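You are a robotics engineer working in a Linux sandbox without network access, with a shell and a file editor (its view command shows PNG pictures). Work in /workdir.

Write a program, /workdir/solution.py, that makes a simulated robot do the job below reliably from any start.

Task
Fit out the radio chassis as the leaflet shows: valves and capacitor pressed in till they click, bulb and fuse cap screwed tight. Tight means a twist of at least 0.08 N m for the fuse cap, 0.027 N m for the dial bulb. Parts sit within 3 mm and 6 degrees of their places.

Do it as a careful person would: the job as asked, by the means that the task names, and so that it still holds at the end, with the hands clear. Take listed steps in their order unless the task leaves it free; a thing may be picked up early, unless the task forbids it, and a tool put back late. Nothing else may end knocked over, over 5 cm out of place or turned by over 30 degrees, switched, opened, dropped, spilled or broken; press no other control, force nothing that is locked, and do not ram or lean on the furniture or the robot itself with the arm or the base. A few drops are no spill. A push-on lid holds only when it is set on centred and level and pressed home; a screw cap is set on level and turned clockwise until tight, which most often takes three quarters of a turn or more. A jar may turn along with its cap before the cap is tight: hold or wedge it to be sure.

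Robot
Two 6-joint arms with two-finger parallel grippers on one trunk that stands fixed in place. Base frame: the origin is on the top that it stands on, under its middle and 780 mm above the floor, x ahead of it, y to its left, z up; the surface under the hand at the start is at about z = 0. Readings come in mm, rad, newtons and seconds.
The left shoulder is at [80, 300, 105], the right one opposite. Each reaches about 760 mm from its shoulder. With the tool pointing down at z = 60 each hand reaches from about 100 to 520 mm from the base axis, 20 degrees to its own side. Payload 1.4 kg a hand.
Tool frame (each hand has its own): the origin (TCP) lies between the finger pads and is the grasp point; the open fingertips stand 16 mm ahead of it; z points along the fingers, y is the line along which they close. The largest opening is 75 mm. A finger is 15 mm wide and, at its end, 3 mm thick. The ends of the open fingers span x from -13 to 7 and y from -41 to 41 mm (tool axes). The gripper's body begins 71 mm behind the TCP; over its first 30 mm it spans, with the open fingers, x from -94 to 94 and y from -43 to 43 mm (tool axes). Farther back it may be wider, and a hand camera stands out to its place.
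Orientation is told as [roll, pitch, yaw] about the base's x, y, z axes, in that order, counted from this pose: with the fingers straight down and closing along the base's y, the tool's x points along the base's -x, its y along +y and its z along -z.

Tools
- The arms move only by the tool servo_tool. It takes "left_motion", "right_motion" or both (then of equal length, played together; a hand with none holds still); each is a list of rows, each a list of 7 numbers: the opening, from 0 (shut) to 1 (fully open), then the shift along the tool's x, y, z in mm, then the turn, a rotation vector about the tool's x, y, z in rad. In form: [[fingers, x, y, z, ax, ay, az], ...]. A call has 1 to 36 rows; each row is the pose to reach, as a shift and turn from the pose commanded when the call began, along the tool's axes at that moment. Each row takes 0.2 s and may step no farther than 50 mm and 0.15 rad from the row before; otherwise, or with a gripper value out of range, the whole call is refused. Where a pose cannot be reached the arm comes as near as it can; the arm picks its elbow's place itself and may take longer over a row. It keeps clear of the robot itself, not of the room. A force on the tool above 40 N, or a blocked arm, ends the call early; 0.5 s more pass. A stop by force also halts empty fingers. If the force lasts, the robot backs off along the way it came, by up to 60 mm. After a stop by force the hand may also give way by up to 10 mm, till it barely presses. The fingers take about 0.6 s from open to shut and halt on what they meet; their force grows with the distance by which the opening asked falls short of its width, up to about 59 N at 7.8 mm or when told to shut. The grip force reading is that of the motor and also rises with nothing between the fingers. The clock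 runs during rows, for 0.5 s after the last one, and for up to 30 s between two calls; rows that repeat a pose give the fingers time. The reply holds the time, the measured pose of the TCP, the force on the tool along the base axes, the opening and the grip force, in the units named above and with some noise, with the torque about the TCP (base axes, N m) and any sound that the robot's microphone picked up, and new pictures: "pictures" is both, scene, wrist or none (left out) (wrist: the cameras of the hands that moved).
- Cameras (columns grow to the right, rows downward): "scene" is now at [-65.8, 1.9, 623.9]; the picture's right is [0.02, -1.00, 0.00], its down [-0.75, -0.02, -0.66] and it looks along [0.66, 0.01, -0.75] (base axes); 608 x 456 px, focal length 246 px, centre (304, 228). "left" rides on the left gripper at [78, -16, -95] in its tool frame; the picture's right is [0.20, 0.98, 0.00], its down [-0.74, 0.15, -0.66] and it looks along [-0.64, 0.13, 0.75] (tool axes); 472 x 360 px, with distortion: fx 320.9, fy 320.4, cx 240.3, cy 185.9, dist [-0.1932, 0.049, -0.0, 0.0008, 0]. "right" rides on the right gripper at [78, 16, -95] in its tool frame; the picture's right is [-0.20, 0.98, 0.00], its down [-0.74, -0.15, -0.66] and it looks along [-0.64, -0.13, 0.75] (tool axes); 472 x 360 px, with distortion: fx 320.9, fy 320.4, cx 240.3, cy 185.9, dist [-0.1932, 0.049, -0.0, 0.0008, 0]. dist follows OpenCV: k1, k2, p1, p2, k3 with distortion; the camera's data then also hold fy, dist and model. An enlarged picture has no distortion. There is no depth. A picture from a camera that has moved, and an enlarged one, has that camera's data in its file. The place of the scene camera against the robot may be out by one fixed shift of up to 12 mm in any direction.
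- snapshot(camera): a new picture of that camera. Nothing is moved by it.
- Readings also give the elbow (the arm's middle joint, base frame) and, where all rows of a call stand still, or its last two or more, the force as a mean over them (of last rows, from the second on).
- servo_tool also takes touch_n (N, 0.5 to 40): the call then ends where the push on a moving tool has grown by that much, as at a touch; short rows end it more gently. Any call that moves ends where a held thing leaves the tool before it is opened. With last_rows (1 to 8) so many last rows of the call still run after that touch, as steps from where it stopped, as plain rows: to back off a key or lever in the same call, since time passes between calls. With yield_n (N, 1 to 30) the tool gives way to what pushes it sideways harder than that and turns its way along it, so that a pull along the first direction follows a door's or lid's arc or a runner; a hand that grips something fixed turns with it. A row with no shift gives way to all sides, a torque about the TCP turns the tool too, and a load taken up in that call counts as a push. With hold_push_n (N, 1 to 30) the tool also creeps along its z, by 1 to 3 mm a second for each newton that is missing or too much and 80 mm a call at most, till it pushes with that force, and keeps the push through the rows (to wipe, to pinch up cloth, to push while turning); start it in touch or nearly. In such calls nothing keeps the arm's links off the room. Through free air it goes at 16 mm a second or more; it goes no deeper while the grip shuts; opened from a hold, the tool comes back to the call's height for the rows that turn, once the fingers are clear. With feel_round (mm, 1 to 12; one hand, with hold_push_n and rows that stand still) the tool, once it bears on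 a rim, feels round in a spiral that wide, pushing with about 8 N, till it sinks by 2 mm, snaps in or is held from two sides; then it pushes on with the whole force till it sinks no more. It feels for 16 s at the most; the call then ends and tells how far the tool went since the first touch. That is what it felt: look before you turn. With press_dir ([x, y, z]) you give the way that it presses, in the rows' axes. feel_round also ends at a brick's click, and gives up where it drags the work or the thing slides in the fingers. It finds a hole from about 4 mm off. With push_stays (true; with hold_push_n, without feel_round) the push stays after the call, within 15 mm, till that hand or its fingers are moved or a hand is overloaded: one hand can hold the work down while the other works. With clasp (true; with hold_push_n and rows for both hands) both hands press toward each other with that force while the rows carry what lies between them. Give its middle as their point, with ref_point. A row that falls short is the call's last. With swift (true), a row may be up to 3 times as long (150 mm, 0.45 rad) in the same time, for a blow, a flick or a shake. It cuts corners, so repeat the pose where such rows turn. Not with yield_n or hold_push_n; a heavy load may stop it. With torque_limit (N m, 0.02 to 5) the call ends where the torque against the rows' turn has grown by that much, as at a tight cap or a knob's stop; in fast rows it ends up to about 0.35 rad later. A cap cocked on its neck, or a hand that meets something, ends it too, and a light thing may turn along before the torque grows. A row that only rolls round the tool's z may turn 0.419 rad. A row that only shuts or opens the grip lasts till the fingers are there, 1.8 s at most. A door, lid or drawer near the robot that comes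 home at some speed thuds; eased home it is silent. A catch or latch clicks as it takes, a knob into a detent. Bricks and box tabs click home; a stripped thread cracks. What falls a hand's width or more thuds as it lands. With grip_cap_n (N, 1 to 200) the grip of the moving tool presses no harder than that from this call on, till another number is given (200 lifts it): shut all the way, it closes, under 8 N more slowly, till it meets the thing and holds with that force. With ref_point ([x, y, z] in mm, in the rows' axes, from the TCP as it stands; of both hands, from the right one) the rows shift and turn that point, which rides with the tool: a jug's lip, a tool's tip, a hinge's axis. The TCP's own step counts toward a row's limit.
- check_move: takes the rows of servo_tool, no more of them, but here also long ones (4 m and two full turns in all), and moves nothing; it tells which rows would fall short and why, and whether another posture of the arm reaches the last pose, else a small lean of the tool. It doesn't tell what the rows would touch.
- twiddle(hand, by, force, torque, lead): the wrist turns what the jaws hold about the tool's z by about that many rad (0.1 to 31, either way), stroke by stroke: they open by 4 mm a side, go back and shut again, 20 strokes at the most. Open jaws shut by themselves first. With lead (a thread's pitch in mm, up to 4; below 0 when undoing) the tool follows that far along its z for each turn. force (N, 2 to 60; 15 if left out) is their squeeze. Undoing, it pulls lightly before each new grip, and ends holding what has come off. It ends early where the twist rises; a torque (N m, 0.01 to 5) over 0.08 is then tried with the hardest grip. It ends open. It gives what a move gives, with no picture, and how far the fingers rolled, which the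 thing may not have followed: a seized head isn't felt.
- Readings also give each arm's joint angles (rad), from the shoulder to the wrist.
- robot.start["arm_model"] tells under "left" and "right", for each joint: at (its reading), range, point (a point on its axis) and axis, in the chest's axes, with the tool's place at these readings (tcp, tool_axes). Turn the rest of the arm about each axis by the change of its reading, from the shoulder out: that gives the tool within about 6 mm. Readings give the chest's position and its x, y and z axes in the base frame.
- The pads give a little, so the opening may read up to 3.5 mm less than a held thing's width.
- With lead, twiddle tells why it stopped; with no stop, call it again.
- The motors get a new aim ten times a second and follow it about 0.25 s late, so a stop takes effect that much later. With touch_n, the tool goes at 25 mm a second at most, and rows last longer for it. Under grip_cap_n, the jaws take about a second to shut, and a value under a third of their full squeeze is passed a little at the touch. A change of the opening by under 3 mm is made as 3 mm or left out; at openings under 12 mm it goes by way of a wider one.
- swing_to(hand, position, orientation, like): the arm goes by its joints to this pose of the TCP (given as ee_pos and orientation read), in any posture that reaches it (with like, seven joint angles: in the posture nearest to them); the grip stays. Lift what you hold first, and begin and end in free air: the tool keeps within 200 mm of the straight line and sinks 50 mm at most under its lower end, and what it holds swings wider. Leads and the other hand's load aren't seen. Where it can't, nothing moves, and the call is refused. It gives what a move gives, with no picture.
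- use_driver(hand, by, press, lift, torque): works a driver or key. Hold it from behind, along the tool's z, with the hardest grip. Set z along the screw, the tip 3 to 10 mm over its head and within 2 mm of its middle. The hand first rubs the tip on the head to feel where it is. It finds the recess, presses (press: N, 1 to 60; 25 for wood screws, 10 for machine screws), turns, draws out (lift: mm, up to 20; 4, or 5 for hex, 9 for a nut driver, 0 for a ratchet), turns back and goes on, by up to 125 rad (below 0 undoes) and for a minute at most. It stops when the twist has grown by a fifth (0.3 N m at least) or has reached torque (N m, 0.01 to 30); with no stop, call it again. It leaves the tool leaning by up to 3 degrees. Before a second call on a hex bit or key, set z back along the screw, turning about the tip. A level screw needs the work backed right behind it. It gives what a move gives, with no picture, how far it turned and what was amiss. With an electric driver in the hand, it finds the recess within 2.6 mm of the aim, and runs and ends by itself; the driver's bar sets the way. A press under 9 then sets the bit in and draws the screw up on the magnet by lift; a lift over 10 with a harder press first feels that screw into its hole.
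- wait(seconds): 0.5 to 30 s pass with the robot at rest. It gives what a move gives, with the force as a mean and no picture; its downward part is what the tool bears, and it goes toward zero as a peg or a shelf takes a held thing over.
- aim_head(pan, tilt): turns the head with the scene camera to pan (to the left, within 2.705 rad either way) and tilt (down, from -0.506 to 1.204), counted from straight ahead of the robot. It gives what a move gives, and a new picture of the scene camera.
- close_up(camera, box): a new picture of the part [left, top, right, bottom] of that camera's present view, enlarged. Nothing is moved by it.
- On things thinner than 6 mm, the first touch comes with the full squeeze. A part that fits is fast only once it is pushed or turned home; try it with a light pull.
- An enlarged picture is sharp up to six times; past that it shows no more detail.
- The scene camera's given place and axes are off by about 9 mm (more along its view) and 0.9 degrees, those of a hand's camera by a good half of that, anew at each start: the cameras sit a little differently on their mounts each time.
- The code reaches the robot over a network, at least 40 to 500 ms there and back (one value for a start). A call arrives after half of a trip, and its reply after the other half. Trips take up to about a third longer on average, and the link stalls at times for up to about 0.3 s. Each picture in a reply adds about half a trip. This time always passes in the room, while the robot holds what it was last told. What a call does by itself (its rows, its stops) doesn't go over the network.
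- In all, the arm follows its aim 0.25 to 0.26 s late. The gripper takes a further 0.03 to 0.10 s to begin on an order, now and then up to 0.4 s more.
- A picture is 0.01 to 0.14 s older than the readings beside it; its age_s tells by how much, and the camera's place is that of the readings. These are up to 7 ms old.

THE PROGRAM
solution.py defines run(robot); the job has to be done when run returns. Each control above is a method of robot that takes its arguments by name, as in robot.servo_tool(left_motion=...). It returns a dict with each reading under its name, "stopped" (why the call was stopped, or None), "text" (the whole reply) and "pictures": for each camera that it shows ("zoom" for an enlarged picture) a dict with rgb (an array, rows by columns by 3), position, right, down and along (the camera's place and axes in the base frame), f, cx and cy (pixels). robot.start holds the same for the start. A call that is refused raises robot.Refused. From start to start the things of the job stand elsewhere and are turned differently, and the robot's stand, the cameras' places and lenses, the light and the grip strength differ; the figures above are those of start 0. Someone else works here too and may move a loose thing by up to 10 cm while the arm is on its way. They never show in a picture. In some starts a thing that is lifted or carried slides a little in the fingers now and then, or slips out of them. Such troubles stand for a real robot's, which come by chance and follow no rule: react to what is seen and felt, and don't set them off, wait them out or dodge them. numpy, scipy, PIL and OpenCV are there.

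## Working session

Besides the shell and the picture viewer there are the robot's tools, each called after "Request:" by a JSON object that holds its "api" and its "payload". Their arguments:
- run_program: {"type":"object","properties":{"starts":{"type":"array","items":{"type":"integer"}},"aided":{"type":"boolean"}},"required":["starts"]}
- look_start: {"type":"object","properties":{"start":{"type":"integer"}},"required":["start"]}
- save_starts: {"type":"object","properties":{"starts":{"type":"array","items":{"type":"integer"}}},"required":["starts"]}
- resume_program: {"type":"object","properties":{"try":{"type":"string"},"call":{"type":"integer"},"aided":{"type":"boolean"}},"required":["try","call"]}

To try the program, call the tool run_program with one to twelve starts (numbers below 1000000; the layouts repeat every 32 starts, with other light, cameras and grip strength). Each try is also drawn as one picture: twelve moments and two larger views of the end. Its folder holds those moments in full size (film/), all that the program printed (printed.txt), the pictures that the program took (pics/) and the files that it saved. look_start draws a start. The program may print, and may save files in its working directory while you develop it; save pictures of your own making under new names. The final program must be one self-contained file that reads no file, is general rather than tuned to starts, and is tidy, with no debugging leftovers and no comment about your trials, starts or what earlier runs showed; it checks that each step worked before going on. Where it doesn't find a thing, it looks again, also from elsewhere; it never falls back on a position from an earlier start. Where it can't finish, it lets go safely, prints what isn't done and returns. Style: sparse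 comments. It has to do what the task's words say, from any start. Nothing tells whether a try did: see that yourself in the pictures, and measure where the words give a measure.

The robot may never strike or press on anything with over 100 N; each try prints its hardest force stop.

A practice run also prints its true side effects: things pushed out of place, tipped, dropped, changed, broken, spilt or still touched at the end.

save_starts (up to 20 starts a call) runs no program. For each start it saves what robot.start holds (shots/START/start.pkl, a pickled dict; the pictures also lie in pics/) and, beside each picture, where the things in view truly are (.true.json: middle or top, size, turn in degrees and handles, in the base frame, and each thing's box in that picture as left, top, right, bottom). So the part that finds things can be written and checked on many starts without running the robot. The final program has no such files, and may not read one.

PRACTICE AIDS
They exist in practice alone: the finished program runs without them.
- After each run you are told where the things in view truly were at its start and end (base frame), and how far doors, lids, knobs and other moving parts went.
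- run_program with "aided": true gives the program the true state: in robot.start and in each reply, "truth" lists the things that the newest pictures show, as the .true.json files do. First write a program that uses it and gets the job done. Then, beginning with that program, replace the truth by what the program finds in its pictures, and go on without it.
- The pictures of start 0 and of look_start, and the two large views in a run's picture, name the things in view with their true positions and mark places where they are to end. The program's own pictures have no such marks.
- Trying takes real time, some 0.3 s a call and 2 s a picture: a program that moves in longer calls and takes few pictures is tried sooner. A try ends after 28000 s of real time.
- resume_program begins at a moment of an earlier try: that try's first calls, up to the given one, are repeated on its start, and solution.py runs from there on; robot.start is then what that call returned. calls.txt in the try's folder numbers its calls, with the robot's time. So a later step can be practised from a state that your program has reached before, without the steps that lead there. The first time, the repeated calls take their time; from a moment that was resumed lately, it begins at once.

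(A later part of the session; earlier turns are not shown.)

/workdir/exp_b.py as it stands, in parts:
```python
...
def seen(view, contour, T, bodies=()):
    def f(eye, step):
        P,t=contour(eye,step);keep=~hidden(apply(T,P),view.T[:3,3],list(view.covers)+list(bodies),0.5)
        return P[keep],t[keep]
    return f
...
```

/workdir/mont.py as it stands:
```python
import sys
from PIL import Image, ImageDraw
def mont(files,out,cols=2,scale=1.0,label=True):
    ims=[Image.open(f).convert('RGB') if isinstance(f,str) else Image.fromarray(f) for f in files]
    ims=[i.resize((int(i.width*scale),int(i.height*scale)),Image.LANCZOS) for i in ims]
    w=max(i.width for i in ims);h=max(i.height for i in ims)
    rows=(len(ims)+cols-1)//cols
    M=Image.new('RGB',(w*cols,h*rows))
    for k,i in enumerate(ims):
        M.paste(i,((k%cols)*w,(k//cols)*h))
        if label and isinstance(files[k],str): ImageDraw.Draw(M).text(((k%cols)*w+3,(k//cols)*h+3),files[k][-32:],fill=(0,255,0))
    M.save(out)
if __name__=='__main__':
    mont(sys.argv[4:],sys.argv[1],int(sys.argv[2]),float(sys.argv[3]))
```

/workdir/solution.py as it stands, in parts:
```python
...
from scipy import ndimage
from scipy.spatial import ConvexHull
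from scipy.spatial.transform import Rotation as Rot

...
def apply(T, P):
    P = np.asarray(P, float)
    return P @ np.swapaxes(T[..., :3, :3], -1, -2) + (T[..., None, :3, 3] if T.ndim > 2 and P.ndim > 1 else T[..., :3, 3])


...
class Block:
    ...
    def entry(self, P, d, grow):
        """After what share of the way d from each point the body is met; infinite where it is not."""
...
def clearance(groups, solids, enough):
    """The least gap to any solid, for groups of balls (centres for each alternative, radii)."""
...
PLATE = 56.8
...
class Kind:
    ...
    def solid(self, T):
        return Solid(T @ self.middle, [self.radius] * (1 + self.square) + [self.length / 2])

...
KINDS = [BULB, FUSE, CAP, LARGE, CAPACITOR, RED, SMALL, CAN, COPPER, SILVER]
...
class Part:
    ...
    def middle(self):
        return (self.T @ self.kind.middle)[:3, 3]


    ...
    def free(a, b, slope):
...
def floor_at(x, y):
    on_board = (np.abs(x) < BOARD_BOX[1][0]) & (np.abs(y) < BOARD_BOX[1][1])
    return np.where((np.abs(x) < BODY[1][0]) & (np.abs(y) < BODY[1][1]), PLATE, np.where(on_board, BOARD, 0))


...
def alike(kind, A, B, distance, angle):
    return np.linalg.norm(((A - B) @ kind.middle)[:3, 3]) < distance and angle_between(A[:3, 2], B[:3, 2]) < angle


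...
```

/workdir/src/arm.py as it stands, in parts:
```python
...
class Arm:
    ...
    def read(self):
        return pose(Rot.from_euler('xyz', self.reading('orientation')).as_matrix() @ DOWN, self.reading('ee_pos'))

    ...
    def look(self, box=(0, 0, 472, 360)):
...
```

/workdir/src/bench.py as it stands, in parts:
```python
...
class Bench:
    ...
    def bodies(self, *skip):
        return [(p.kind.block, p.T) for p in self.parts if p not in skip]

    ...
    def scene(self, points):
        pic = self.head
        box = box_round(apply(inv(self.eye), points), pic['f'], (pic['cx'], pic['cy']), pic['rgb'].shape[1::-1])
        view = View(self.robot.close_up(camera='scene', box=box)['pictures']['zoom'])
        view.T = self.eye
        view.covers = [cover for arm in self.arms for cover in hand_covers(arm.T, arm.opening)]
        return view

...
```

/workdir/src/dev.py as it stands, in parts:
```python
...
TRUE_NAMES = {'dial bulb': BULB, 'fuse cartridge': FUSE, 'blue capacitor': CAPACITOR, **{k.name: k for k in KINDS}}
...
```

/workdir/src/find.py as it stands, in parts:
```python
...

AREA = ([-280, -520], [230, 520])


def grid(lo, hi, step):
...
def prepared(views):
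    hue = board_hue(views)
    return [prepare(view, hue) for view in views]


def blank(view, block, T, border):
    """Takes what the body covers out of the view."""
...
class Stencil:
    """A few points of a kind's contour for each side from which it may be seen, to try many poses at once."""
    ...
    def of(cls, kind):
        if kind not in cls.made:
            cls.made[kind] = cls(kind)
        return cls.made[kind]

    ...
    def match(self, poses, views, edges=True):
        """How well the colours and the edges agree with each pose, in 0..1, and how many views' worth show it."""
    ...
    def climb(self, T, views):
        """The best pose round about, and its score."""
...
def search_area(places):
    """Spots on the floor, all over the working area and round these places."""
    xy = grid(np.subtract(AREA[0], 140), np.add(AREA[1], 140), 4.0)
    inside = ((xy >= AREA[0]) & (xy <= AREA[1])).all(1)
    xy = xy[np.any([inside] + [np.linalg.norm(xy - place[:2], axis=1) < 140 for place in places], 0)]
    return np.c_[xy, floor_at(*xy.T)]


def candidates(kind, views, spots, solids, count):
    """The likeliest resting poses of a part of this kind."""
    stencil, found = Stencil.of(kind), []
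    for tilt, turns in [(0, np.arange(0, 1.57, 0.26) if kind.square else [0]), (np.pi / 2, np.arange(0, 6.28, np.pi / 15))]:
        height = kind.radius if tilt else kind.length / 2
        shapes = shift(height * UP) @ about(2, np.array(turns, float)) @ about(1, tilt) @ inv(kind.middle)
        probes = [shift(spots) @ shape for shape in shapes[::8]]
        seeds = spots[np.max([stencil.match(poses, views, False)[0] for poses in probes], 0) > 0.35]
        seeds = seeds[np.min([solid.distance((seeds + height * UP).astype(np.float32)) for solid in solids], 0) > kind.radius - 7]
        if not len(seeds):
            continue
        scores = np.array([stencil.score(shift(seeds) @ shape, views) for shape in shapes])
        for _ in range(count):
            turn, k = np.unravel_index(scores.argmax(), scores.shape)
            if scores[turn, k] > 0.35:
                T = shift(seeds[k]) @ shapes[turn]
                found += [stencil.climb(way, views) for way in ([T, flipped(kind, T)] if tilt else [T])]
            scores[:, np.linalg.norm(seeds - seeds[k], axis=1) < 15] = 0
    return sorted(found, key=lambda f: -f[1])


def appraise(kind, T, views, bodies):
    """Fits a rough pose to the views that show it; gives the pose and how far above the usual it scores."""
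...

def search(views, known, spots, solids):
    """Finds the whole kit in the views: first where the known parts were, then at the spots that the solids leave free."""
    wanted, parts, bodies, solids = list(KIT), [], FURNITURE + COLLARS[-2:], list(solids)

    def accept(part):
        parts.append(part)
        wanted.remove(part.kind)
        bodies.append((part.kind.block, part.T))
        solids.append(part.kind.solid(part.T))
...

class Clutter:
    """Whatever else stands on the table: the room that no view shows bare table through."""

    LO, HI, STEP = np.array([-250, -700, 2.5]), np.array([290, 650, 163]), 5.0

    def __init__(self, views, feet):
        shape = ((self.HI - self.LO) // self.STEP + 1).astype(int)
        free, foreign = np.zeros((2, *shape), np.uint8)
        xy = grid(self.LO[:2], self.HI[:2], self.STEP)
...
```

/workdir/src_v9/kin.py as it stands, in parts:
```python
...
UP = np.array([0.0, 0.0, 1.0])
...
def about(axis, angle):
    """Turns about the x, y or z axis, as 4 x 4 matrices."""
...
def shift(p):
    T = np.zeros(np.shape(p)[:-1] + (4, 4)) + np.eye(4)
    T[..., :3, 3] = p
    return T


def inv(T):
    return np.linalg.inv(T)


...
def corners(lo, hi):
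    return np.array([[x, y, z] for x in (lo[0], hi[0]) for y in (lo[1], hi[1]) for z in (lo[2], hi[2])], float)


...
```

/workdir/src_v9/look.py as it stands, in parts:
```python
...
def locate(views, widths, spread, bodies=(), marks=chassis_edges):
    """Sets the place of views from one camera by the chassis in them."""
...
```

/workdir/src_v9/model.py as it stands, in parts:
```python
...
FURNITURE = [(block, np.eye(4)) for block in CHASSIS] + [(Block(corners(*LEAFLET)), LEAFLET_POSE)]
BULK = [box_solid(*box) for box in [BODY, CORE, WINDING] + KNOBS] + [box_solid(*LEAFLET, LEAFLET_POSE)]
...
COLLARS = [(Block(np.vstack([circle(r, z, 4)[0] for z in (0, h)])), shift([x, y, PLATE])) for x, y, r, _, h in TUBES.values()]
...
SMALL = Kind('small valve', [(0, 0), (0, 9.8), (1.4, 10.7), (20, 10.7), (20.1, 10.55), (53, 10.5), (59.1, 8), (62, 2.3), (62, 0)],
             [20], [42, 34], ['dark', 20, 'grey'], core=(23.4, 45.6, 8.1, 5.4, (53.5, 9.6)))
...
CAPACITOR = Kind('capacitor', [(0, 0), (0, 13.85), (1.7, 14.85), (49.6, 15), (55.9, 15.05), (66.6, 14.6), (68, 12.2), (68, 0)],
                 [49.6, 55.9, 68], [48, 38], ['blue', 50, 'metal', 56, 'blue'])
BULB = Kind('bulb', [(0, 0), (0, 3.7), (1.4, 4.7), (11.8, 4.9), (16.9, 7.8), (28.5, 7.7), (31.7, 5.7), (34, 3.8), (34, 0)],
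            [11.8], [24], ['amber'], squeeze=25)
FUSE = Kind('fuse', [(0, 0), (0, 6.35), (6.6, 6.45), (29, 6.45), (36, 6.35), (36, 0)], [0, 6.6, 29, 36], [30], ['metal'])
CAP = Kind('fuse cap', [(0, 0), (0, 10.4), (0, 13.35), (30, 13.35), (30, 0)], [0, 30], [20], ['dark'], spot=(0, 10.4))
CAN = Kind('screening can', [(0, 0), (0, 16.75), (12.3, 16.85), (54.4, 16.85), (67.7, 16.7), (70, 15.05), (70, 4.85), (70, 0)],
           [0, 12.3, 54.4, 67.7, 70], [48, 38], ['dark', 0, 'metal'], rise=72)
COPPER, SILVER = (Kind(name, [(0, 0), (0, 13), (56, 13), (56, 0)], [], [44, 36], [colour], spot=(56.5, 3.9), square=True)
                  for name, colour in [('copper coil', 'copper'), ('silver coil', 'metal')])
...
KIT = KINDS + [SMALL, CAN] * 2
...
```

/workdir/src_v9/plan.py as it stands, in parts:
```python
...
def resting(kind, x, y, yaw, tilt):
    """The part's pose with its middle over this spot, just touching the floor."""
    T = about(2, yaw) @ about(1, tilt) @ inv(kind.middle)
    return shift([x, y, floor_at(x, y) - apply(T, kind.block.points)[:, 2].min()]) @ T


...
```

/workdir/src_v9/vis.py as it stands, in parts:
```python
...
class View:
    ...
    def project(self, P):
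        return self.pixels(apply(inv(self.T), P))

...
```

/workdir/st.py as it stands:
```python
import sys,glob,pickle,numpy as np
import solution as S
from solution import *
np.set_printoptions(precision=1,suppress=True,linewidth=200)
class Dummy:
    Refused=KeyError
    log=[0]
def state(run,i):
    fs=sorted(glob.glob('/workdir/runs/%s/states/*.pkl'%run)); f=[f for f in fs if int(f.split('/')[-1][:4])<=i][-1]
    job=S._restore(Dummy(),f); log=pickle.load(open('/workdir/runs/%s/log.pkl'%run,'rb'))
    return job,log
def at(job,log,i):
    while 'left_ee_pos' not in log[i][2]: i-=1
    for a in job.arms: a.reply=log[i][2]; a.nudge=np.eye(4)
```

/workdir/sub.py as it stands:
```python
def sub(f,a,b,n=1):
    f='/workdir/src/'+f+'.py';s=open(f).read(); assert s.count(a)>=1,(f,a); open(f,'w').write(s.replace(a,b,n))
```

```bash
cd /workdir; ls runs/024_start98/pics | sed -n '60,72p'; cat > sv.py <<'EOF'
from st import *
import cv2, time, re
def pic(run,log,i):
    c,p=list(log[i][2]['pictures'].items())[0]
    f=[f for f in glob.glob('/workdir/runs/%s/pics/*%03d_*.png'%(run,i)) if int(f.split('/')[-1].split('_')[0])==i][0]
    return dict(log[i][2],pictures={c:dict(p,rgb=cv2.imread(f)[...,::-1].copy())})
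def surveys(run):
    """last call of each pass of a survey"""
    out=[]
    for l in open('/workdir/runs/%s/notes.txt'%run):
        m=re.match(r'(\d+) (INCOMPLETE|survey)',l)
        if m and int(m.group(1)) not in out: out.append(int(m.group(1)))
    return out
def views_of(run,b):
    fs=sorted(glob.glob('/workdir/runs/%s/states/*.pkl'%run)); first=int(fs[0].split('/')[-1][:4])
    job,log=state(run,max(b,first))
    a=b
    while not (log[a][0]=='close_up' and log[a][1]['camera']=='scene'): a-=1
    while log[a-1][0]=='close_up' and log[a-1][1]['camera']=='scene' and log[a][1]['box']!=log[a-2][1].get('box') : a-=1
    class R:
        def close_up(s,**k): return pic(run,log,s.i)
    r=R(); r.log=[0]; job.robot=r; groups={'scene':[],'left':[],'right':[]}
    if b<first: job.parts=[]
    for arm in job.arms: arm.robot=r
    for i in range(a,b+1):
        if log[i][0]!='close_up': continue
        j=i
        for arm in job.arms:
            j=i
            while not (log[j][0]=='servo_tool' and arm.hand+'_motion' in log[j][1]): j-=1
            arm.reply=log[j][2]; arm.nudge=np.eye(4)
        r.i=i; c=log[i][1]['camera']
        if c=='scene': groups[c].append(job.scene(corners([0,0,0],[1,1,1])))
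        else:
            v=job.arms[c=='right'].look(); locate([v],[3,2,1],(2,0.005),job.bodies(),landmarks); groups[c].append(v)
        groups[c][-1].call=i
    groups['scene']=groups['scene'][-2:] if len(groups['scene'])>2 and np.allclose(groups['scene'][0].c,groups['scene'][-2].c) else groups['scene']
    locate(groups['scene'],[3,2,1],(4,0.006),job.bodies(),landmarks)
    return job,log,[v for g in groups.values() for v in prepared(g)]
def truth(log,b):
    cy=[o['centre'][1] for o in log[0][2]['truth'] if o['name']=='radio chassis'][0]; seen=[]
    for l in log[max(0,b-42):b+1][::-1]:
        for o in l[2].get('truth') or []:
            k=S.TRUE_NAMES.get(o['name']); c=np.array(o['centre'])-[390.3,cy,0]
            if k and not any(k is k2 and np.linalg.norm(c-c2)<8 for k2,c2,_ in seen): seen.append((k,c,o))
    return seen
def own(job): return BULK+[job.neck]+[a.plinth for a in job.arms]
EOF
cat > t17.py <<'EOF'
from sv import *
run,b=sys.argv[1],int(sys.argv[2]); t=time.time()
job,log,views=views_of(run,b); print(len(views),[v.call for v in views],time.time()-t)
tr=truth(log,b); spots=search_area([]); bodies=FURNITURE+COLLARS[-2:]
for name in sys.argv[3:]:
    kind=S.TRUE_NAMES[name]; print(name,'truth',[c for k,c,o in tr if k is kind])
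    for T,score in candidates(kind,views,spots,own(job),4+2*KIT.count(kind))[:14]:
        T2,m=appraise(kind,T,views,bodies); mid=(T2@kind.middle)[:3,3]
        near=min(tr,key=lambda e:np.linalg.norm(e[1]-mid)); st=Stencil.of(kind)
        print('  ',mid,T2[:3,2],'score %.2f merit %.2f'%(score,m),np.round(st.match(T2[None],views),2).ravel().tolist(),near[0].name,'%.0f'%np.linalg.norm(near[1]-mid))
EOF
(./py t17.py 024_start98 81 'screening can' 'silver coil' > tmp/a.txt 2>&1 & ./py t17.py 024_start77 83 'small valve' > tmp/b.txt 2>&1 & wait); cat tmp/a.txt tmp/b.txt
```

```text
062_zoom.png
065_zoom.json
065_zoom.png
067_zoom.json
067_zoom.png
070_zoom.json
070_zoom.png
072_zoom.json
072_zoom.png
079_zoom.json
079_zoom.png
085_zoom.json
085_zoom.png
Traceback (most recent call last):
  File "/workdir/t17.py", line 3, in <module>
    job,log,views=views_of(run,b); print(len(views),[v.call for v in views],time.time()-t)
                  ~~~~~~~~^^^^^^^
  File "/workdir/sv.py", line 33, in views_of
    if c=='scene': groups[c].append(job.scene(corners([0,0,0],[1,1,1])))
                                    ~~~~~~~~~^^^^^^^^^^^^^^^^^^^^^^^^^^
  File "/workdir/solution.py", line 1499, in scene
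    view = View(self.robot.close_up(camera='scene', box=box)['pictures']['zoom'])
                ~~~~~~~~~~~~~~~~~~~^^^^^^^^^^^^^^^^^^^^^^^^^
  File "/workdir/sv.py", line 21, in close_up
    def close_up(s,**k): return pic(run,log,s.i)
                                ~~~^^^^^^^^^^^^^
  File "/workdir/sv.py", line 5, in pic
    f=[f for f in glob.glob('/workdir/runs/%s/pics/*%03d_*.png'%(run,i)) if int(f.split('/')[-1].split('_')[0])==i][0]
      ~~~~~~~~~~~~~~~~~~~~~~~~~~~~~~~~~~~~~~~~~~~~~~~~~~~~~~~~~~~~~~~~~~~~~~~~~~~~~~~~~~~~~~~~~~~~~~~~~~~~~~~~~~~~~^^^
IndexError: list index out of range
Traceback (most recent call last):
  File "/workdir/t17.py", line 3, in <module>
    job,log,views=views_of(run,b); print(len(views),[v.call for v in views],time.time()-t)
                  ~~~~~~~~^^^^^^^
  File "/workdir/sv.py", line 33, in views_of
    if c=='scene': groups[c].append(job.scene(corners([0,0,0],[1,1,1])))
                                    ~~~~~~~~~^^^^^^^^^^^^^^^^^^^^^^^^^^
  File "/workdir/solution.py", line 1499, in scene
    view = View(self.robot.close_up(camera='scene', box=box)['pictures']['zoom'])
                ~~~~~~~~~~~~~~~~~~~^^^^^^^^^^^^^^^^^^^^^^^^^
  File "/workdir/sv.py", line 21, in close_up
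    def close_up(s,**k): return pic(run,log,s.i)
                                ~~~^^^^^^^^^^^^^
  File "/workdir/sv.py", line 5, in pic
    f=[f for f in glob.glob('/workdir/runs/%s/pics/*%03d_*.png'%(run,i)) if int(f.split('/')[-1].split('_')[0])==i][0]
      ~~~~~~~~~~~~~~~~~~~~~~~~~~~~~~~~~~~~~~~~~~~~~~~~~~~~~~~~~~~~~~~~~~~~~~~~~~~~~~~~~~~~~~~~~~~~~~~~~~~~~~~~~~~~~^^^
IndexError: list index out of range
```

```bash
cd /workdir; ls runs/024_start98/pics/*.png | xargs -n1 basename | head -70 | tr '\n' ' '; echo; sed -n 1,90p runs/024_start98/calls.txt | cut -c1-50 | awk '{printf "%s | ", $0}'; grep -n "pics" *.py | head
```

```text
000_left.png 000_right.png 000_scene.png 004_scene.png 005_zoom.png 006_zoom.png 007_zoom.png 010_zoom.png 012_zoom.png 015_zoom.png 017_zoom.png 020_zoom.png 022_zoom.png 025_zoom.png 026_zoom.png 030_zoom.png 032_zoom.png 035_zoom.png 037_zoom.png 040_zoom.png 042_zoom.png 045_zoom.png 047_zoom.png 048_zoom.png 051_zoom.png 052_zoom.png 055_zoom.png 057_zoom.png 060_zoom.png 062_zoom.png 065_zoom.png 067_zoom.png 070_zoom.png 072_zoom.png 079_zoom.png 085_zoom.png 087_zoom.png 089_zoom.png 092_zoom.png 094_zoom.png 096_zoom.png 099_zoom.png 1001_zoom.png 1003_zoom.png 1005_zoom.png 1007_zoom.png 1009_zoom.png 1011_zoom.png 1016_zoom.png 1020_zoom.png 1022_zoom.png 1024_zoom.png 1026_zoom.png 1028_zoom.png 102_zoom.png 1031_zoom.png 1033_zoom.png 1036_zoom.png 1037_zoom.png 1039_zoom.png 1041_zoom.png 1043_zoom.png 1045_zoom.png 1047_zoom.png 1049_zoom.png 104_zoom.png 1051_zoom.png 1053_zoom.png 1057_zoom.png 1061_zoom.png 
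1 2.8 s servo_tool | 2 5.4 s servo_tool | 3 6.5 s aim_head | 4 6.6 s close_up | 5 10.3 s close_up | 6 10.4 s close_up | 7 14.1 s servo_tool | 8 14.2 s close_up | 9 17.2 s servo_tool | 10 17.2 s close_up | 11 19.9 s servo_tool | 12 20.0 s close_up | 13 23.1 s servo_tool | 14 23.2 s close_up | 15 25.6 s servo_tool | 16 25.7 s close_up | 17 30.2 s servo_tool | 18 30.3 s close_up | 19 33.2 s servo_tool | 20 33.3 s close_up | 21 33.6 s close_up | 22 37.6 s servo_tool | 23 40.4 s servo_tool | 24 40.4 s close_up | 25 43.0 s servo_tool | 26 43.1 s close_up | 27 46.6 s servo_tool | 28 46.7 s close_up | 29 49.6 s servo_tool | 30 49.7 s close_up | 31 52.3 s servo_tool | 32 52.4 s close_up | 33 55.1 s servo_tool | 34 55.1 s close_up | 35 59.6 s servo_tool | 36 59.6 s close_up | 37 62.5 s servo_tool | 38 62.5 s close_up | 39 62.9 s close_up | 40 66.0 s servo_tool | 41 66.1 s close_up | 42 66.2 s close_up | 43 71.0 s servo_tool | 44 71.1 s close_up | 45 73.5 s servo_tool | 46 73.6 s close_up | 47 76.8 s servo_tool | 48 76.8 s close_up | 49 79.8 s servo_tool | 50 79.8 s close_up | 51 82.2 s servo_tool | 52 82.2 s close_up | 53 84.4 s servo_tool | 54 84.5 s close_up | 55 87.4 s servo_tool | 56 87.5 s close_up | 57 90.7 s servo_tool | 58 90.8 s close_up | 59 93.9 s servo_tool | 60 96.9 s servo_tool | 61 100.9 s servo_tool | 62 104.1 s servo_tool | 63 104.2 s close_up | 64 108.0 s servo_tool | 65 111.5 s servo_tool | 66 114.9 s servo_tool | 67 115.0 s close_up | 68 118.0 s servo_tool | 69 118.1 s close_up | 70 120.2 s servo_tool | 71 120.3 s close_up | 72 122.3 s servo_tool | 73 122.3 s close_up | 74 124.5 s servo_tool | 75 124.6 s close_up | 76 127.6 s servo_tool | 77 127.7 s close_up | 78 131.3 s servo_tool | 79 131.3 s close_up | 80 134.6 s servo_tool | 81 137.8 s servo_tool | 82 168.0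 s close_up | 83 168.1 s close_up | 84 172.2 s servo_tool | 85 172.3 s close_up | 86 175.3 s servo_tool | 87 175.4 s close_up | 88 177.5 s servo_tool | 89 177.6 s close_up | 90 180.7 s servo_tool | data.py:4:    log,pics=load(run);extra=pickle.load(open('runs/%s/extra.pkl'%run,'rb'));by={e['i']:e for e in pics}
layouts.py:5:    for f in glob.glob('shots/%d/pics/*.true.json'%s):
recs.py:6:        log,pics=load(r);by={e['i']:e for e in pics}
sv.py:5:    f=[f for f in glob.glob('/workdir/runs/%s/pics/*%03d_*.png'%(run,i)) if int(f.split('/')[-1].split('_')[0])==i][0]
t8.py:6:    try: ex=pickle.load(open(run+'/extra.pkl','rb')); log,pics=load(run)
t8.py:8:    byi={p['i']:p for p in pics}
t_chassis.py:15:    log,pics=load(r);e=[e for e in pics if e['name']=='close_up'][0];v=View(pic(e));t=time.time()
tools.py:10:    files=sorted(glob.glob(run+'/pics/*.png'),key=lambda f:(int(os.path.basename(f).split('_')[0]),f))
v.py:4:    log,pics=load(r);by={e['i']:e for e in pics}xargs: basename: terminated by signal 13
```

```bash
cd /workdir; sed -n 1,32p tools.py; ./py - <<'EOF'
s=open('/workdir/sv.py').read()
a=s.index("    f=[f for f in glob"); b=s.index("    return dict(log[i][2]")
s=s[:a]+"    files=sorted(glob.glob('/workdir/runs/%s/pics/*.png'%run),key=lambda f:int(f.split('/')[-1].split('_')[0]))\n    f=files[sum(len(l[2]['pictures']) for l in log[:i])]\n"+s[b:]
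open('/workdir/sv.py','w').write(s)
EOF
(./py t17.py 024_start98 81 'screening can' 'silver coil' > tmp/a.txt 2>&1 & ./py t17.py 024_start77 83 'small valve' > tmp/b.txt 2>&1 & wait); cat tmp/a.txt tmp/b.txt
```

```text
import pickle,glob,json,os,sys
import numpy as np,cv2
from PIL import Image
from mont import mont
np.set_printoptions(precision=2,suppress=True,linewidth=200)
def load(run):
    """list of dicts for each picture: name, kw, reply, note, pic, state (last reply with readings)"""
    if not os.path.isdir(run): run='runs/'+run
    log=pickle.load(open(run+'/log.pkl','rb'))
    files=sorted(glob.glob(run+'/pics/*.png'),key=lambda f:(int(os.path.basename(f).split('_')[0]),f))
    groups={}
    for f in files: groups.setdefault(int(os.path.basename(f).split('_')[0]),[]).append(f)
    groups=[groups[k] for k in sorted(groups)]
    out=[];g=0;state=None
    for i,(name,kw,r,note) in enumerate(log):
        if 'left_ee_pos' in r: state=r
        if r['pictures']:
            for f in groups[g]:
                c=os.path.basename(f)[:-4].split('_')[1]
                out.append(dict(i=i,name=name,kw=kw,reply=r,note=note,cam=kw.get('camera',c),file=f,meta=r['pictures'][c],state=state))
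            g+=1
    return log,out
def pic(e):
    return dict(e['meta'],rgb=np.array(Image.open(e['file']).convert('RGB')))
18 [41, 42, 44, 46, 48, 50, 52, 54, 56, 58, 63, 67, 69, 71, 73, 75, 77, 79] 2.9361753463745117
screening can truth [array([ -0.3, 215. ,  44. ]), array([ 64.7, 410. ,  17. ]), array([ -28.3, -218. ,   44. ])]
   [ 65.1 410.5  16.6] [0. 1. 0.] score 0.78 merit -0.02 [0.83, 0.72, 6.46] screening can 1
   [ 65.2 408.7  16.4] [-0. -1.  0.] score 0.78 merit -0.03 [0.83, 0.7, 6.36] screening can 2
   [  0.1 215.7  44. ] [ 0. -0.  1.] score 0.77 merit -0.03 [0.81, 0.75, 6.05] screening can 1
   [ -27.6 -218.2   43.5] [0. 0. 1.] score 0.77 merit -0.04 [0.83, 0.73, 5.04] screening can 1
   [ 65.1 410.5  16.6] [0. 1. 0.] score 0.77 merit -0.02 [0.84, 0.72, 6.46] screening can 1
   [ 65.2 408.7  16.4] [-0. -1.  0.] score 0.76 merit -0.03 [0.83, 0.7, 6.36] screening can 2
   [ 65.2 408.7  16.3] [-0. -1.  0.] score 0.75 merit -0.03 [0.83, 0.7, 6.36] screening can 2
   [ 65.1 410.5  16.5] [0. 1. 0.] score 0.73 merit -0.02 [0.84, 0.72, 6.46] screening can 1
   [ 11.6 317.2  39.1] [ 0. -0.  1.] score 0.69 merit -0.23 [0.92, 0.58, 6.61] silver coil 2
   [ -92.4 -502.9   31.9] [0. 0. 1.] score 0.64 merit -0.28 [0.88, 0.48, 3.77] fuse cap 141
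   [ -87.5 -457.4   31. ] [-0.  0.  1.] score 0.63 merit -0.28 [0.84, 0.49, 4.12] fuse cap 97
   [-152.2 -457.3   35.7] [ 0. -0.  1.] score 0.63 merit -0.30 [0.69, 0.48, 4.86] bulb 133
   [ 231.7 -200.6   14.5] [-1.   0.2 -0. ] score 0.62 merit -1.00 [0.81, 0.52, 0.39] red valve 171
   [-146.9 -502.    33.4] [0. 0. 1.] score 0.62 merit -0.26 [0.82, 0.47, 4.0] fuse cap 168
silver coil truth [array([ 11.7, 316. ,  37. ])]
   [ 67.5 404.1  15.9] [ 0.  -1.  -0.1] score 0.84 merit 0.04 [0.95, 0.76, 6.36] screening can 7
   [ 67.5 404.2  15.6] [-0.   1.   0.1] score 0.82 merit 0.03 [0.93, 0.74, 6.41] screening can 7
   [ 12.2 316.6  37.7] [ 0. -0.  1.] score 0.81 merit 0.00 [0.93, 0.73, 6.71] silver coil 1
   [ 64.9 417.6  17.1] [-0.  1.  0.] score 0.80 merit -0.01 [0.88, 0.72, 6.57] screening can 8
   [ 64.9 417.8  16.9] [ 0. -1. -0.] score 0.79 merit -0.03 [0.88, 0.71, 6.5] screening can 8
   [ 225.8 -200.4   14.4] [ 1. -0.  0.] score 0.73 merit -1.00 [0.87, 0.65, 0.64] red valve 165
   [  35.2 -493.4    9.7] [-1. -0. -0.] score 0.73 merit -0.20 [0.82, 0.61, 5.11] fuse cap 142
   [ 224.9 -199.3   13.5] [-1.  0.  0.] score 0.72 merit -1.00 [0.89, 0.64, 0.59] red valve 164
   [  35.1 -493.2    9.6] [1. 0. 0.] score 0.72 merit -0.21 [0.83, 0.6, 5.13] fuse cap 142
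   [-154.  -461.8   27.2] [0. 0. 1.] score 0.72 merit -0.22 [0.89, 0.54, 5.0] bulb 136
   [ -92.5 -505.7   27.1] [0. 0. 1.] score 0.71 merit -0.22 [0.92, 0.57, 3.75] fuse cap 143
   [-147.2 -510.9   26. ] [-0.  0.  1.] score 0.71 merit -0.20 [0.87, 0.57, 4.07] fuse cap 175
   [ -89.6 -463.8   26.9] [0. 0. 1.] score 0.69 merit -0.22 [0.91, 0.52, 4.14] fuse cap 104
   [-171.4  141.6   11.8] [-0.5 -0.9 -0.1] score 0.65 merit -0.24 [0.63, 0.6, 4.48] small valve 1
18 [43, 44, 47, 51, 53, 55, 57, 59, 61, 63, 67, 69, 71, 73, 75, 77, 79, 81] 2.915841817855835
small valve truth [array([-132.3,  112. ,   16. ]), array([-129.3,  413. ,   11. ]), array([-141.3,  269. ,   15. ])]
   [-141.6  269.6   15. ] [-0.9 -0.4 -0.2] score 0.83 merit 0.07 [0.84, 0.79, 5.05] small valve 1
   [-141.8  269.5   14.9] [-0.9 -0.4 -0.2] score 0.73 merit 0.07 [0.84, 0.79, 5.05] small valve 1
   [-131.1  112.5   14.2] [-0.9 -0.1 -0.3] score 0.71 merit 0.00 [0.63, 0.76, 4.04] small valve 2
   [-145.5  267.7   13.2] [0.9 0.4 0.3] score 0.67 merit -0.09 [0.61, 0.65, 5.04] small valve 5
   [ 74.5 214.3  40.9] [-0. -0.  1.] score 0.66 merit -0.13 [0.58, 0.66, 5.36] large valve 14
   [ -55.7 -405.3   28.1] [-0. -0.  1.] score 0.65 merit -0.18 [0.73, 0.6, 6.86] fuse cap 13
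   [-109.3  115.8   22.5] [-1.  -0.1 -0.2] score 0.62 merit -0.13 [0.55, 0.63, 3.39] small valve 24
   [-147.4  267.    13.9] [0.9 0.4 0.2] score 0.61 merit -0.11 [0.56, 0.65, 5.0] small valve 7
   [-137.5  112.    12.1] [1.  0.1 0.3] score 0.60 merit -0.12 [0.48, 0.63, 4.07] small valve 7
   [-141.3  397.3   29.6] [ 0. -0.  1.] score 0.59 merit -0.18 [0.62, 0.55, 4.89] small valve 27
   [ 48.7 153.7  66.6] [ 1.   0.2 -0. ] score 0.58 merit -0.26 [0.49, 0.48, 1.43] large valve 68
   [-124.1  278.4   15.1] [-0.9 -0.4  0.1] score 0.57 merit -0.19 [0.57, 0.54, 5.02] small valve 20
   [ -90.5 -505.4   29.7] [-0.  0.  1.] score 0.56 merit -0.21 [0.39, 0.61, 4.59] fuse cap 108
   [-94.9 118.2  21. ] [1.  0.1 0.1] score 0.56 merit -0.21 [0.37, 0.56, 2.14] small valve 38
```

```bash
cd /workdir; cat > t18.py <<'EOF'
from sv import *
run,b=sys.argv[1],int(sys.argv[2]); t=time.time()
job,log,views=views_of(run,b); kind=SMALL; st=Stencil.of(kind)
yaw=np.arctan2(-0.8,-0.6); T=resting(kind,-130,414,yaw,np.pi/2)
T,sc=st.climb(T,views); print((T@kind.middle)[:3,3],T[:3,2],sc,np.round(st.match(T[None],views),2).ravel(),appraise(kind,T,views,FURNITURE)[1])
ims=[]
for v in views:
    m=np.round(st.match(T[None],[v]),2).ravel()
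    if m[2]>0.2:
        print(v.call,m.tolist()); u=v.project((T@kind.middle)[:3,3]).astype(int); r=int(55*v.f/np.linalg.norm(v.T[:3,3]-T[:3,3]))
        im=cv2.copyMakeBorder(v.rgb,r,r,r,r,0)[u[1]:u[1]+2*r,u[0]:u[0]+2*r]; ims.append(cv2.resize(im,(260,260),interpolation=cv2.INTER_CUBIC))
cv2.imwrite('tmp/v.png',np.hstack(ims)[...,::-1])
spots=search_area([]); spots=spots[np.hypot(spots[:,0]+130,spots[:,1]-414)<14]
shapes=shift(kind.radius*UP)@about(2,np.arange(0,6.28,np.pi/15))@about(1,np.pi/2)@inv(kind.middle)
print([round(float(st.match(shift(spots)@s,views,False)[0].max()),2) for s in shapes])
print([round(float(st.score(shift(spots)@s,views).max()),2) for s in shapes])
spots=search_area([])
for name in ['small valve','large valve','fuse','bulb','screening can']:
  k=S.TRUE_NAMES[name]; st=Stencil.of(k); shapes=shift(k.radius*UP)@about(2,np.arange(0,6.28,np.pi/15))@about(1,np.pi/2)@inv(k.middle)
  for n in (8,4):
    t=time.time(); c=np.max([st.match(shift(spots)@s,views,False)[0] for s in shapes[::n]],0); print(name,n,'%.1fs'%(time.time()-t),len(spots),[(th,int((c>th).sum())) for th in (0.35,0.3,0.25,0.2)])
EOF
./py t18.py 024_start77 83
```

```text
[-128.3  416.3   12. ] [-0.6 -0.8 -0. ] 0.7756731594016049 [0.9 0.7 5. ] 0.03289814327079077
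43 [0.89, 0.63, 1.0]
51 [0.8, 0.64, 1.0]
53 [0.78, 0.57, 1.0]
55 [0.68, 0.66, 1.0]
61 [0.81, 0.64, 0.98]
[0.26, 0.3, 0.46, 0.59, 0.62, 0.62, 0.49, 0.34, 0.24, 0.21, 0.22, 0.17, 0.19, 0.17, 0.21, 0.26, 0.3, 0.4, 0.59, 0.79, 0.82, 0.63, 0.46, 0.3, 0.27, 0.26, 0.19, 0.18, 0.17, 0.24]
[0.28, 0.3, 0.35, 0.49, 0.59, 0.59, 0.47, 0.34, 0.3, 0.26, 0.27, 0.28, 0.3, 0.31, 0.27, 0.25, 0.28, 0.33, 0.51, 0.71, 0.74, 0.58, 0.41, 0.29, 0.27, 0.28, 0.28, 0.29, 0.29, 0.29]
small valve 8 1.6s 33408 [(0.35, 1200), (0.3, 1914), (0.25, 3068), (0.2, 4679)]
small valve 4 3.0s 33408 [(0.35, 1689), (0.3, 2648), (0.25, 4041), (0.2, 5765)]
large valve 8 1.5s 33408 [(0.35, 1788), (0.3, 2739), (0.25, 4271), (0.2, 6105)]
large valve 4 2.9s 33408 [(0.35, 2553), (0.3, 3741), (0.25, 5487), (0.2, 7399)]
fuse 8 1.5s 33408 [(0.35, 2862), (0.3, 3371), (0.25, 3900), (0.2, 4506)]
fuse 4 3.1s 33408 [(0.35, 3285), (0.3, 3756), (0.25, 4316), (0.2, 4963)]
bulb 8 1.5s 33408 [(0.35, 107), (0.3, 153), (0.25, 245), (0.2, 340)]
bulb 4 3.2s 33408 [(0.35, 114), (0.3, 174), (0.25, 280), (0.2, 394)]
screening can 8 1.6s 33408 [(0.35, 3643), (0.3, 4609), (0.25, 5641), (0.2, 6671)]
screening can 4 3.1s 33408 [(0.35, 4422), (0.3, 5332), (0.25, 6289), (0.2, 7422)]
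```

```bash
cd /workdir; nproc; python3 -c "import scipy,sys; print(scipy.__version__, sys.version)"; cp solution.py tmp/sol_024.py; cat > e6.py <<'EOF'
from sub import sub
s=open('/workdir/src/find.py').read()
a=s.index('def search(views'); b=s.index('class Clutter')
s=s[:a]+'''def intrudes(kind, T, solids):
    balls = kind.balls()
    return clearance([(apply(T, balls[:, :3])[None], balls[:, 3])], solids, 0)[0] < -7.5


def surest(pool, wanted):
    """Of the poses that match best all together, with none in another's way, the best one."""
    worth = np.array([merit - LEAST_MERIT + kind.radius * kind.length / 20000 for kind, _, merit in pool])
    rows, limits = [[entry[0] is kind for entry in pool] for kind in KINDS], [wanted.count(kind) for kind in KINDS]
    for i, (kind, T, _) in enumerate(pool):
        for j, (other, P, _) in enumerate(pool):
            if i != j and alike(kind, T, P, 110, 4) and intrudes(kind, T, [other.solid(P)]):
                rows.append([k in (i, j) for k in range(len(pool))])
                limits.append(1)
    chosen = milp(-worth, integrality=1, bounds=(0, 1), constraints=(np.array(rows, float), 0, limits)).x
    return pool[np.argmax(worth * chosen)]


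def search(views, known, spots, solids):
    """Finds the kit in the views: where the known parts were, and at the spots that the solids leave free."""
    wanted, parts, bodies, solids = list(KIT), [], FURNITURE + COLLARS[-2:], list(solids)

    def accept(part):
        parts.append(part)
        wanted.remove(part.kind)
        bodies.append((part.kind.block, part.T))
        solids.append(part.kind.solid(part.T))
        for view in views:
            blank(view, *bodies[-1], 1)

    def fits_in(kind, T):
        return kind in wanted and not intrudes(kind, T, solids)

    for part in known:
        if floor_at(*part.T[:2, 3]) == PLATE:
            accept(part)
    for _ in range(2):
        guesses = [(part.kind, part.T) for part in known if fits_in(part.kind, part.T)]
        for kind in [kind for kind in KINDS if kind in wanted]:
            found = [f for f in candidates(kind, views, spots, solids, 4 + 2 * wanted.count(kind)) if fits_in(kind, f[0])]
            guesses += [(kind, T) for T, score in found[:3 + 3 * wanted.count(kind)] if score > kind.usual - 0.15]
        pool = [(kind, *appraise(kind, T, views, bodies)) for kind, T in guesses]
        while good := [entry for entry in pool if entry[2] > LEAST_MERIT and fits_in(*entry[:2])]:
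            kind, T, merit = surest(good, wanted)
            accept(Part(kind, T))
            parts[-1].merit = merit  # DEV
            pool = [(k, *appraise(k, P, views, bodies)) if np.linalg.norm((P - T)[:3, 3]) < 130 else (k, P, m)
                    for k, P, m in pool if m > -0.2 and fits_in(k, P)]
    return parts


'''+s[b:]
open('/workdir/src/find.py','w').write(s)
sub('find', "AREA = ([-280, -520], [230, 520])\n", "AREA = ([-280, -520], [230, 520])\nLEAST_MERIT = -0.13\n")
sub('find', "shapes[::8]", "shapes[::3]")
sub('find', "    return sorted(found, key=lambda f: -f[1])\n", """    found.sort(key=lambda f: -f[1])
    return [f for k, f in enumerate(found) if not any(alike(kind, f[0], T, 5, 0.3) for T, _ in found[:k])]
""")
sub('kin', "from scipy.spatial import ConvexHull\n", "from scipy.optimize import milp\nfrom scipy.spatial import ConvexHull\n")
EOF
./py e6.py; ./build.sh; cat > t19.py <<'EOF'
from sv import *
import multiprocessing as mp
def one(arg):
    run,b=arg
    try:
        job,log,views=views_of(run,b); t=time.process_time()
        known=[p for p in job.parts if floor_at(*p.T[:2,3])==PLATE]
        parts=search(views,known,search_area([]),own(job)); tr=truth(log,b); bad=[]; low=9
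        for p in parts:
            if p in known: continue
            d=min([np.linalg.norm(c-p.middle) for k,c,o in tr if k is p.kind]+[999]); low=min(low,p.merit)
            if d>5 or p.merit<-0.08: bad.append('%s %.2f %s off %.0f'%(p.kind.name,p.merit,p.middle.round(),d))
        miss=[k.name for k in KINDS if [p.kind for p in parts].count(k)<KIT.count(k)]
        return '%s %d views %d found %d low %.2f cpu %.0f %s %s'%(run,b,len(views),len(parts),low,time.process_time()-t,'MISSING %s'%miss if miss else '','; '.join(bad))
    except Exception as e:
        import traceback; return '%s %d ERR %s'%(run,b,traceback.format_exc()[-300:])
if __name__=='__main__':
    jobs=[]
    for pat in sys.argv[2:]:
        for d in sorted(glob.glob('/workdir/runs/%s*'%pat)):
            run=d.split('/')[-1]; jobs+=[(run,b) for b in surveys(run)[:int(sys.argv[1])]]
    with mp.Pool(4) as p:
        for r in p.imap(one,jobs): print(r,flush=True)
EOF
timeout 570 ./py t19.py 3 024_start98 024_start77
```

```text
2
1.16.1 3.13.15 (main, Aug  5 2026, 12:25:43) [GCC 15.3.0]
024_start98 81 views 18 found 14 low -0.04 cpu 106  
024_start98 121 views 18 found 14 low -0.04 cpu 102  
024_start98 161 views 18 found 14 low -0.05 cpu 108  
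024_start77 83 views 18 found 14 low -0.11 cpu 104  screening can -0.11 [   0. -215.   43.] off 1
024_start77 122 views 18 found 14 low -0.10 cpu 106  screening can -0.10 [  -0. -215.   44.] off 1
024_start77 162 views 18 found 14 low -0.10 cpu 111  screening can -0.10 [  -0. -215.   44.] off 0
```

```bash
cd /workdir; ./py - <<'EOF'
s=open('/workdir/t19.py').read()
s=s.replace("        miss=[","""        solids=own(job)+[p.kind.solid(p.T) for p in parts]; bodies=FURNITURE+COLLARS[-2:]+[(p.kind.block,p.T) for p in parts]; fp=[]
        for kind in (SMALL,CAN,SILVER,FUSE,CAP,BULB,CAPACITOR):
            for T,sc in [f for f in candidates(kind,views,search_area([]),solids,3) if not intrudes(kind,f[0],solids)][:3]:
                if sc>kind.usual-0.15:
                    T,m=appraise(kind,T,views,bodies)
                    if m>-0.19 and not intrudes(kind,T,solids): fp.append((round(float(m),2),kind.name,(T@kind.middle)[:3,3].round().tolist()))
        bad.append('FALSE %s'%sorted(fp)[::-1][:3])
        miss=[""").replace('mp.Pool(4)','mp.Pool(2)')
open('/workdir/t19.py','w').write(s)
EOF
nohup ./py t19.py 1 022 023 024 > tmp/t19.txt 2>&1 &
sleep 5; grep -n "press_top\|doubt_clicks\|Loosened\|clicked\|uncovered" src/*.py
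```

```text
src/arm.py:60:        self.grip, self.clicked, self.barred = 1.0, False, []
src/arm.py:183:        self.clicked |= 'snap' in heard
src/arm.py:185:            raise Loosened('a part has popped out of its socket')
src/dev.py:71:    job.arms = [make(Arm, dict({'barred': [], 'clicked': False, **d}, robot=robot, load=None if d['load'] is None else job.parts[d['load']])) for d in st['arms']]
src/job.py:222:    def uncovered(self):
src/job.py:245:                if isinstance(trouble, Loosened):
src/job.py:246:                    chores.insert(1, self.doubt_clicks)
src/job.py:249:    def doubt_clicks(self):
src/job.py:250:        for part in self.uncovered():
src/job.py:257:        for part in self.uncovered():
src/job.py:274:            part.home = seat.takes(part.T) and (self.screw if part.kind in THREADS else self.press_top)(part, seat)
src/job.py:332:        arm.clicked, seat.drift = False, np.zeros(3)
src/job.py:383:            if not arm.clicked:
src/job.py:395:        part.T = seat.at(0 if arm.clicked else height)
src/job.py:398:        return seat.holds(part.T) and (arm.clicked if kind in CLICKING else kind not in THREADS and seat.offset(part.T)[2] < 1.5)
src/job.py:413:    def press_top(self, part, seat):
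src/job.py:429:        height, arm.clicked = seat.offset(part.T)[2], False
src/job.py:438:        return seat.holds(part.T) and (arm.clicked or borne)
src/kin.py:16:class Loosened(Trouble):
```

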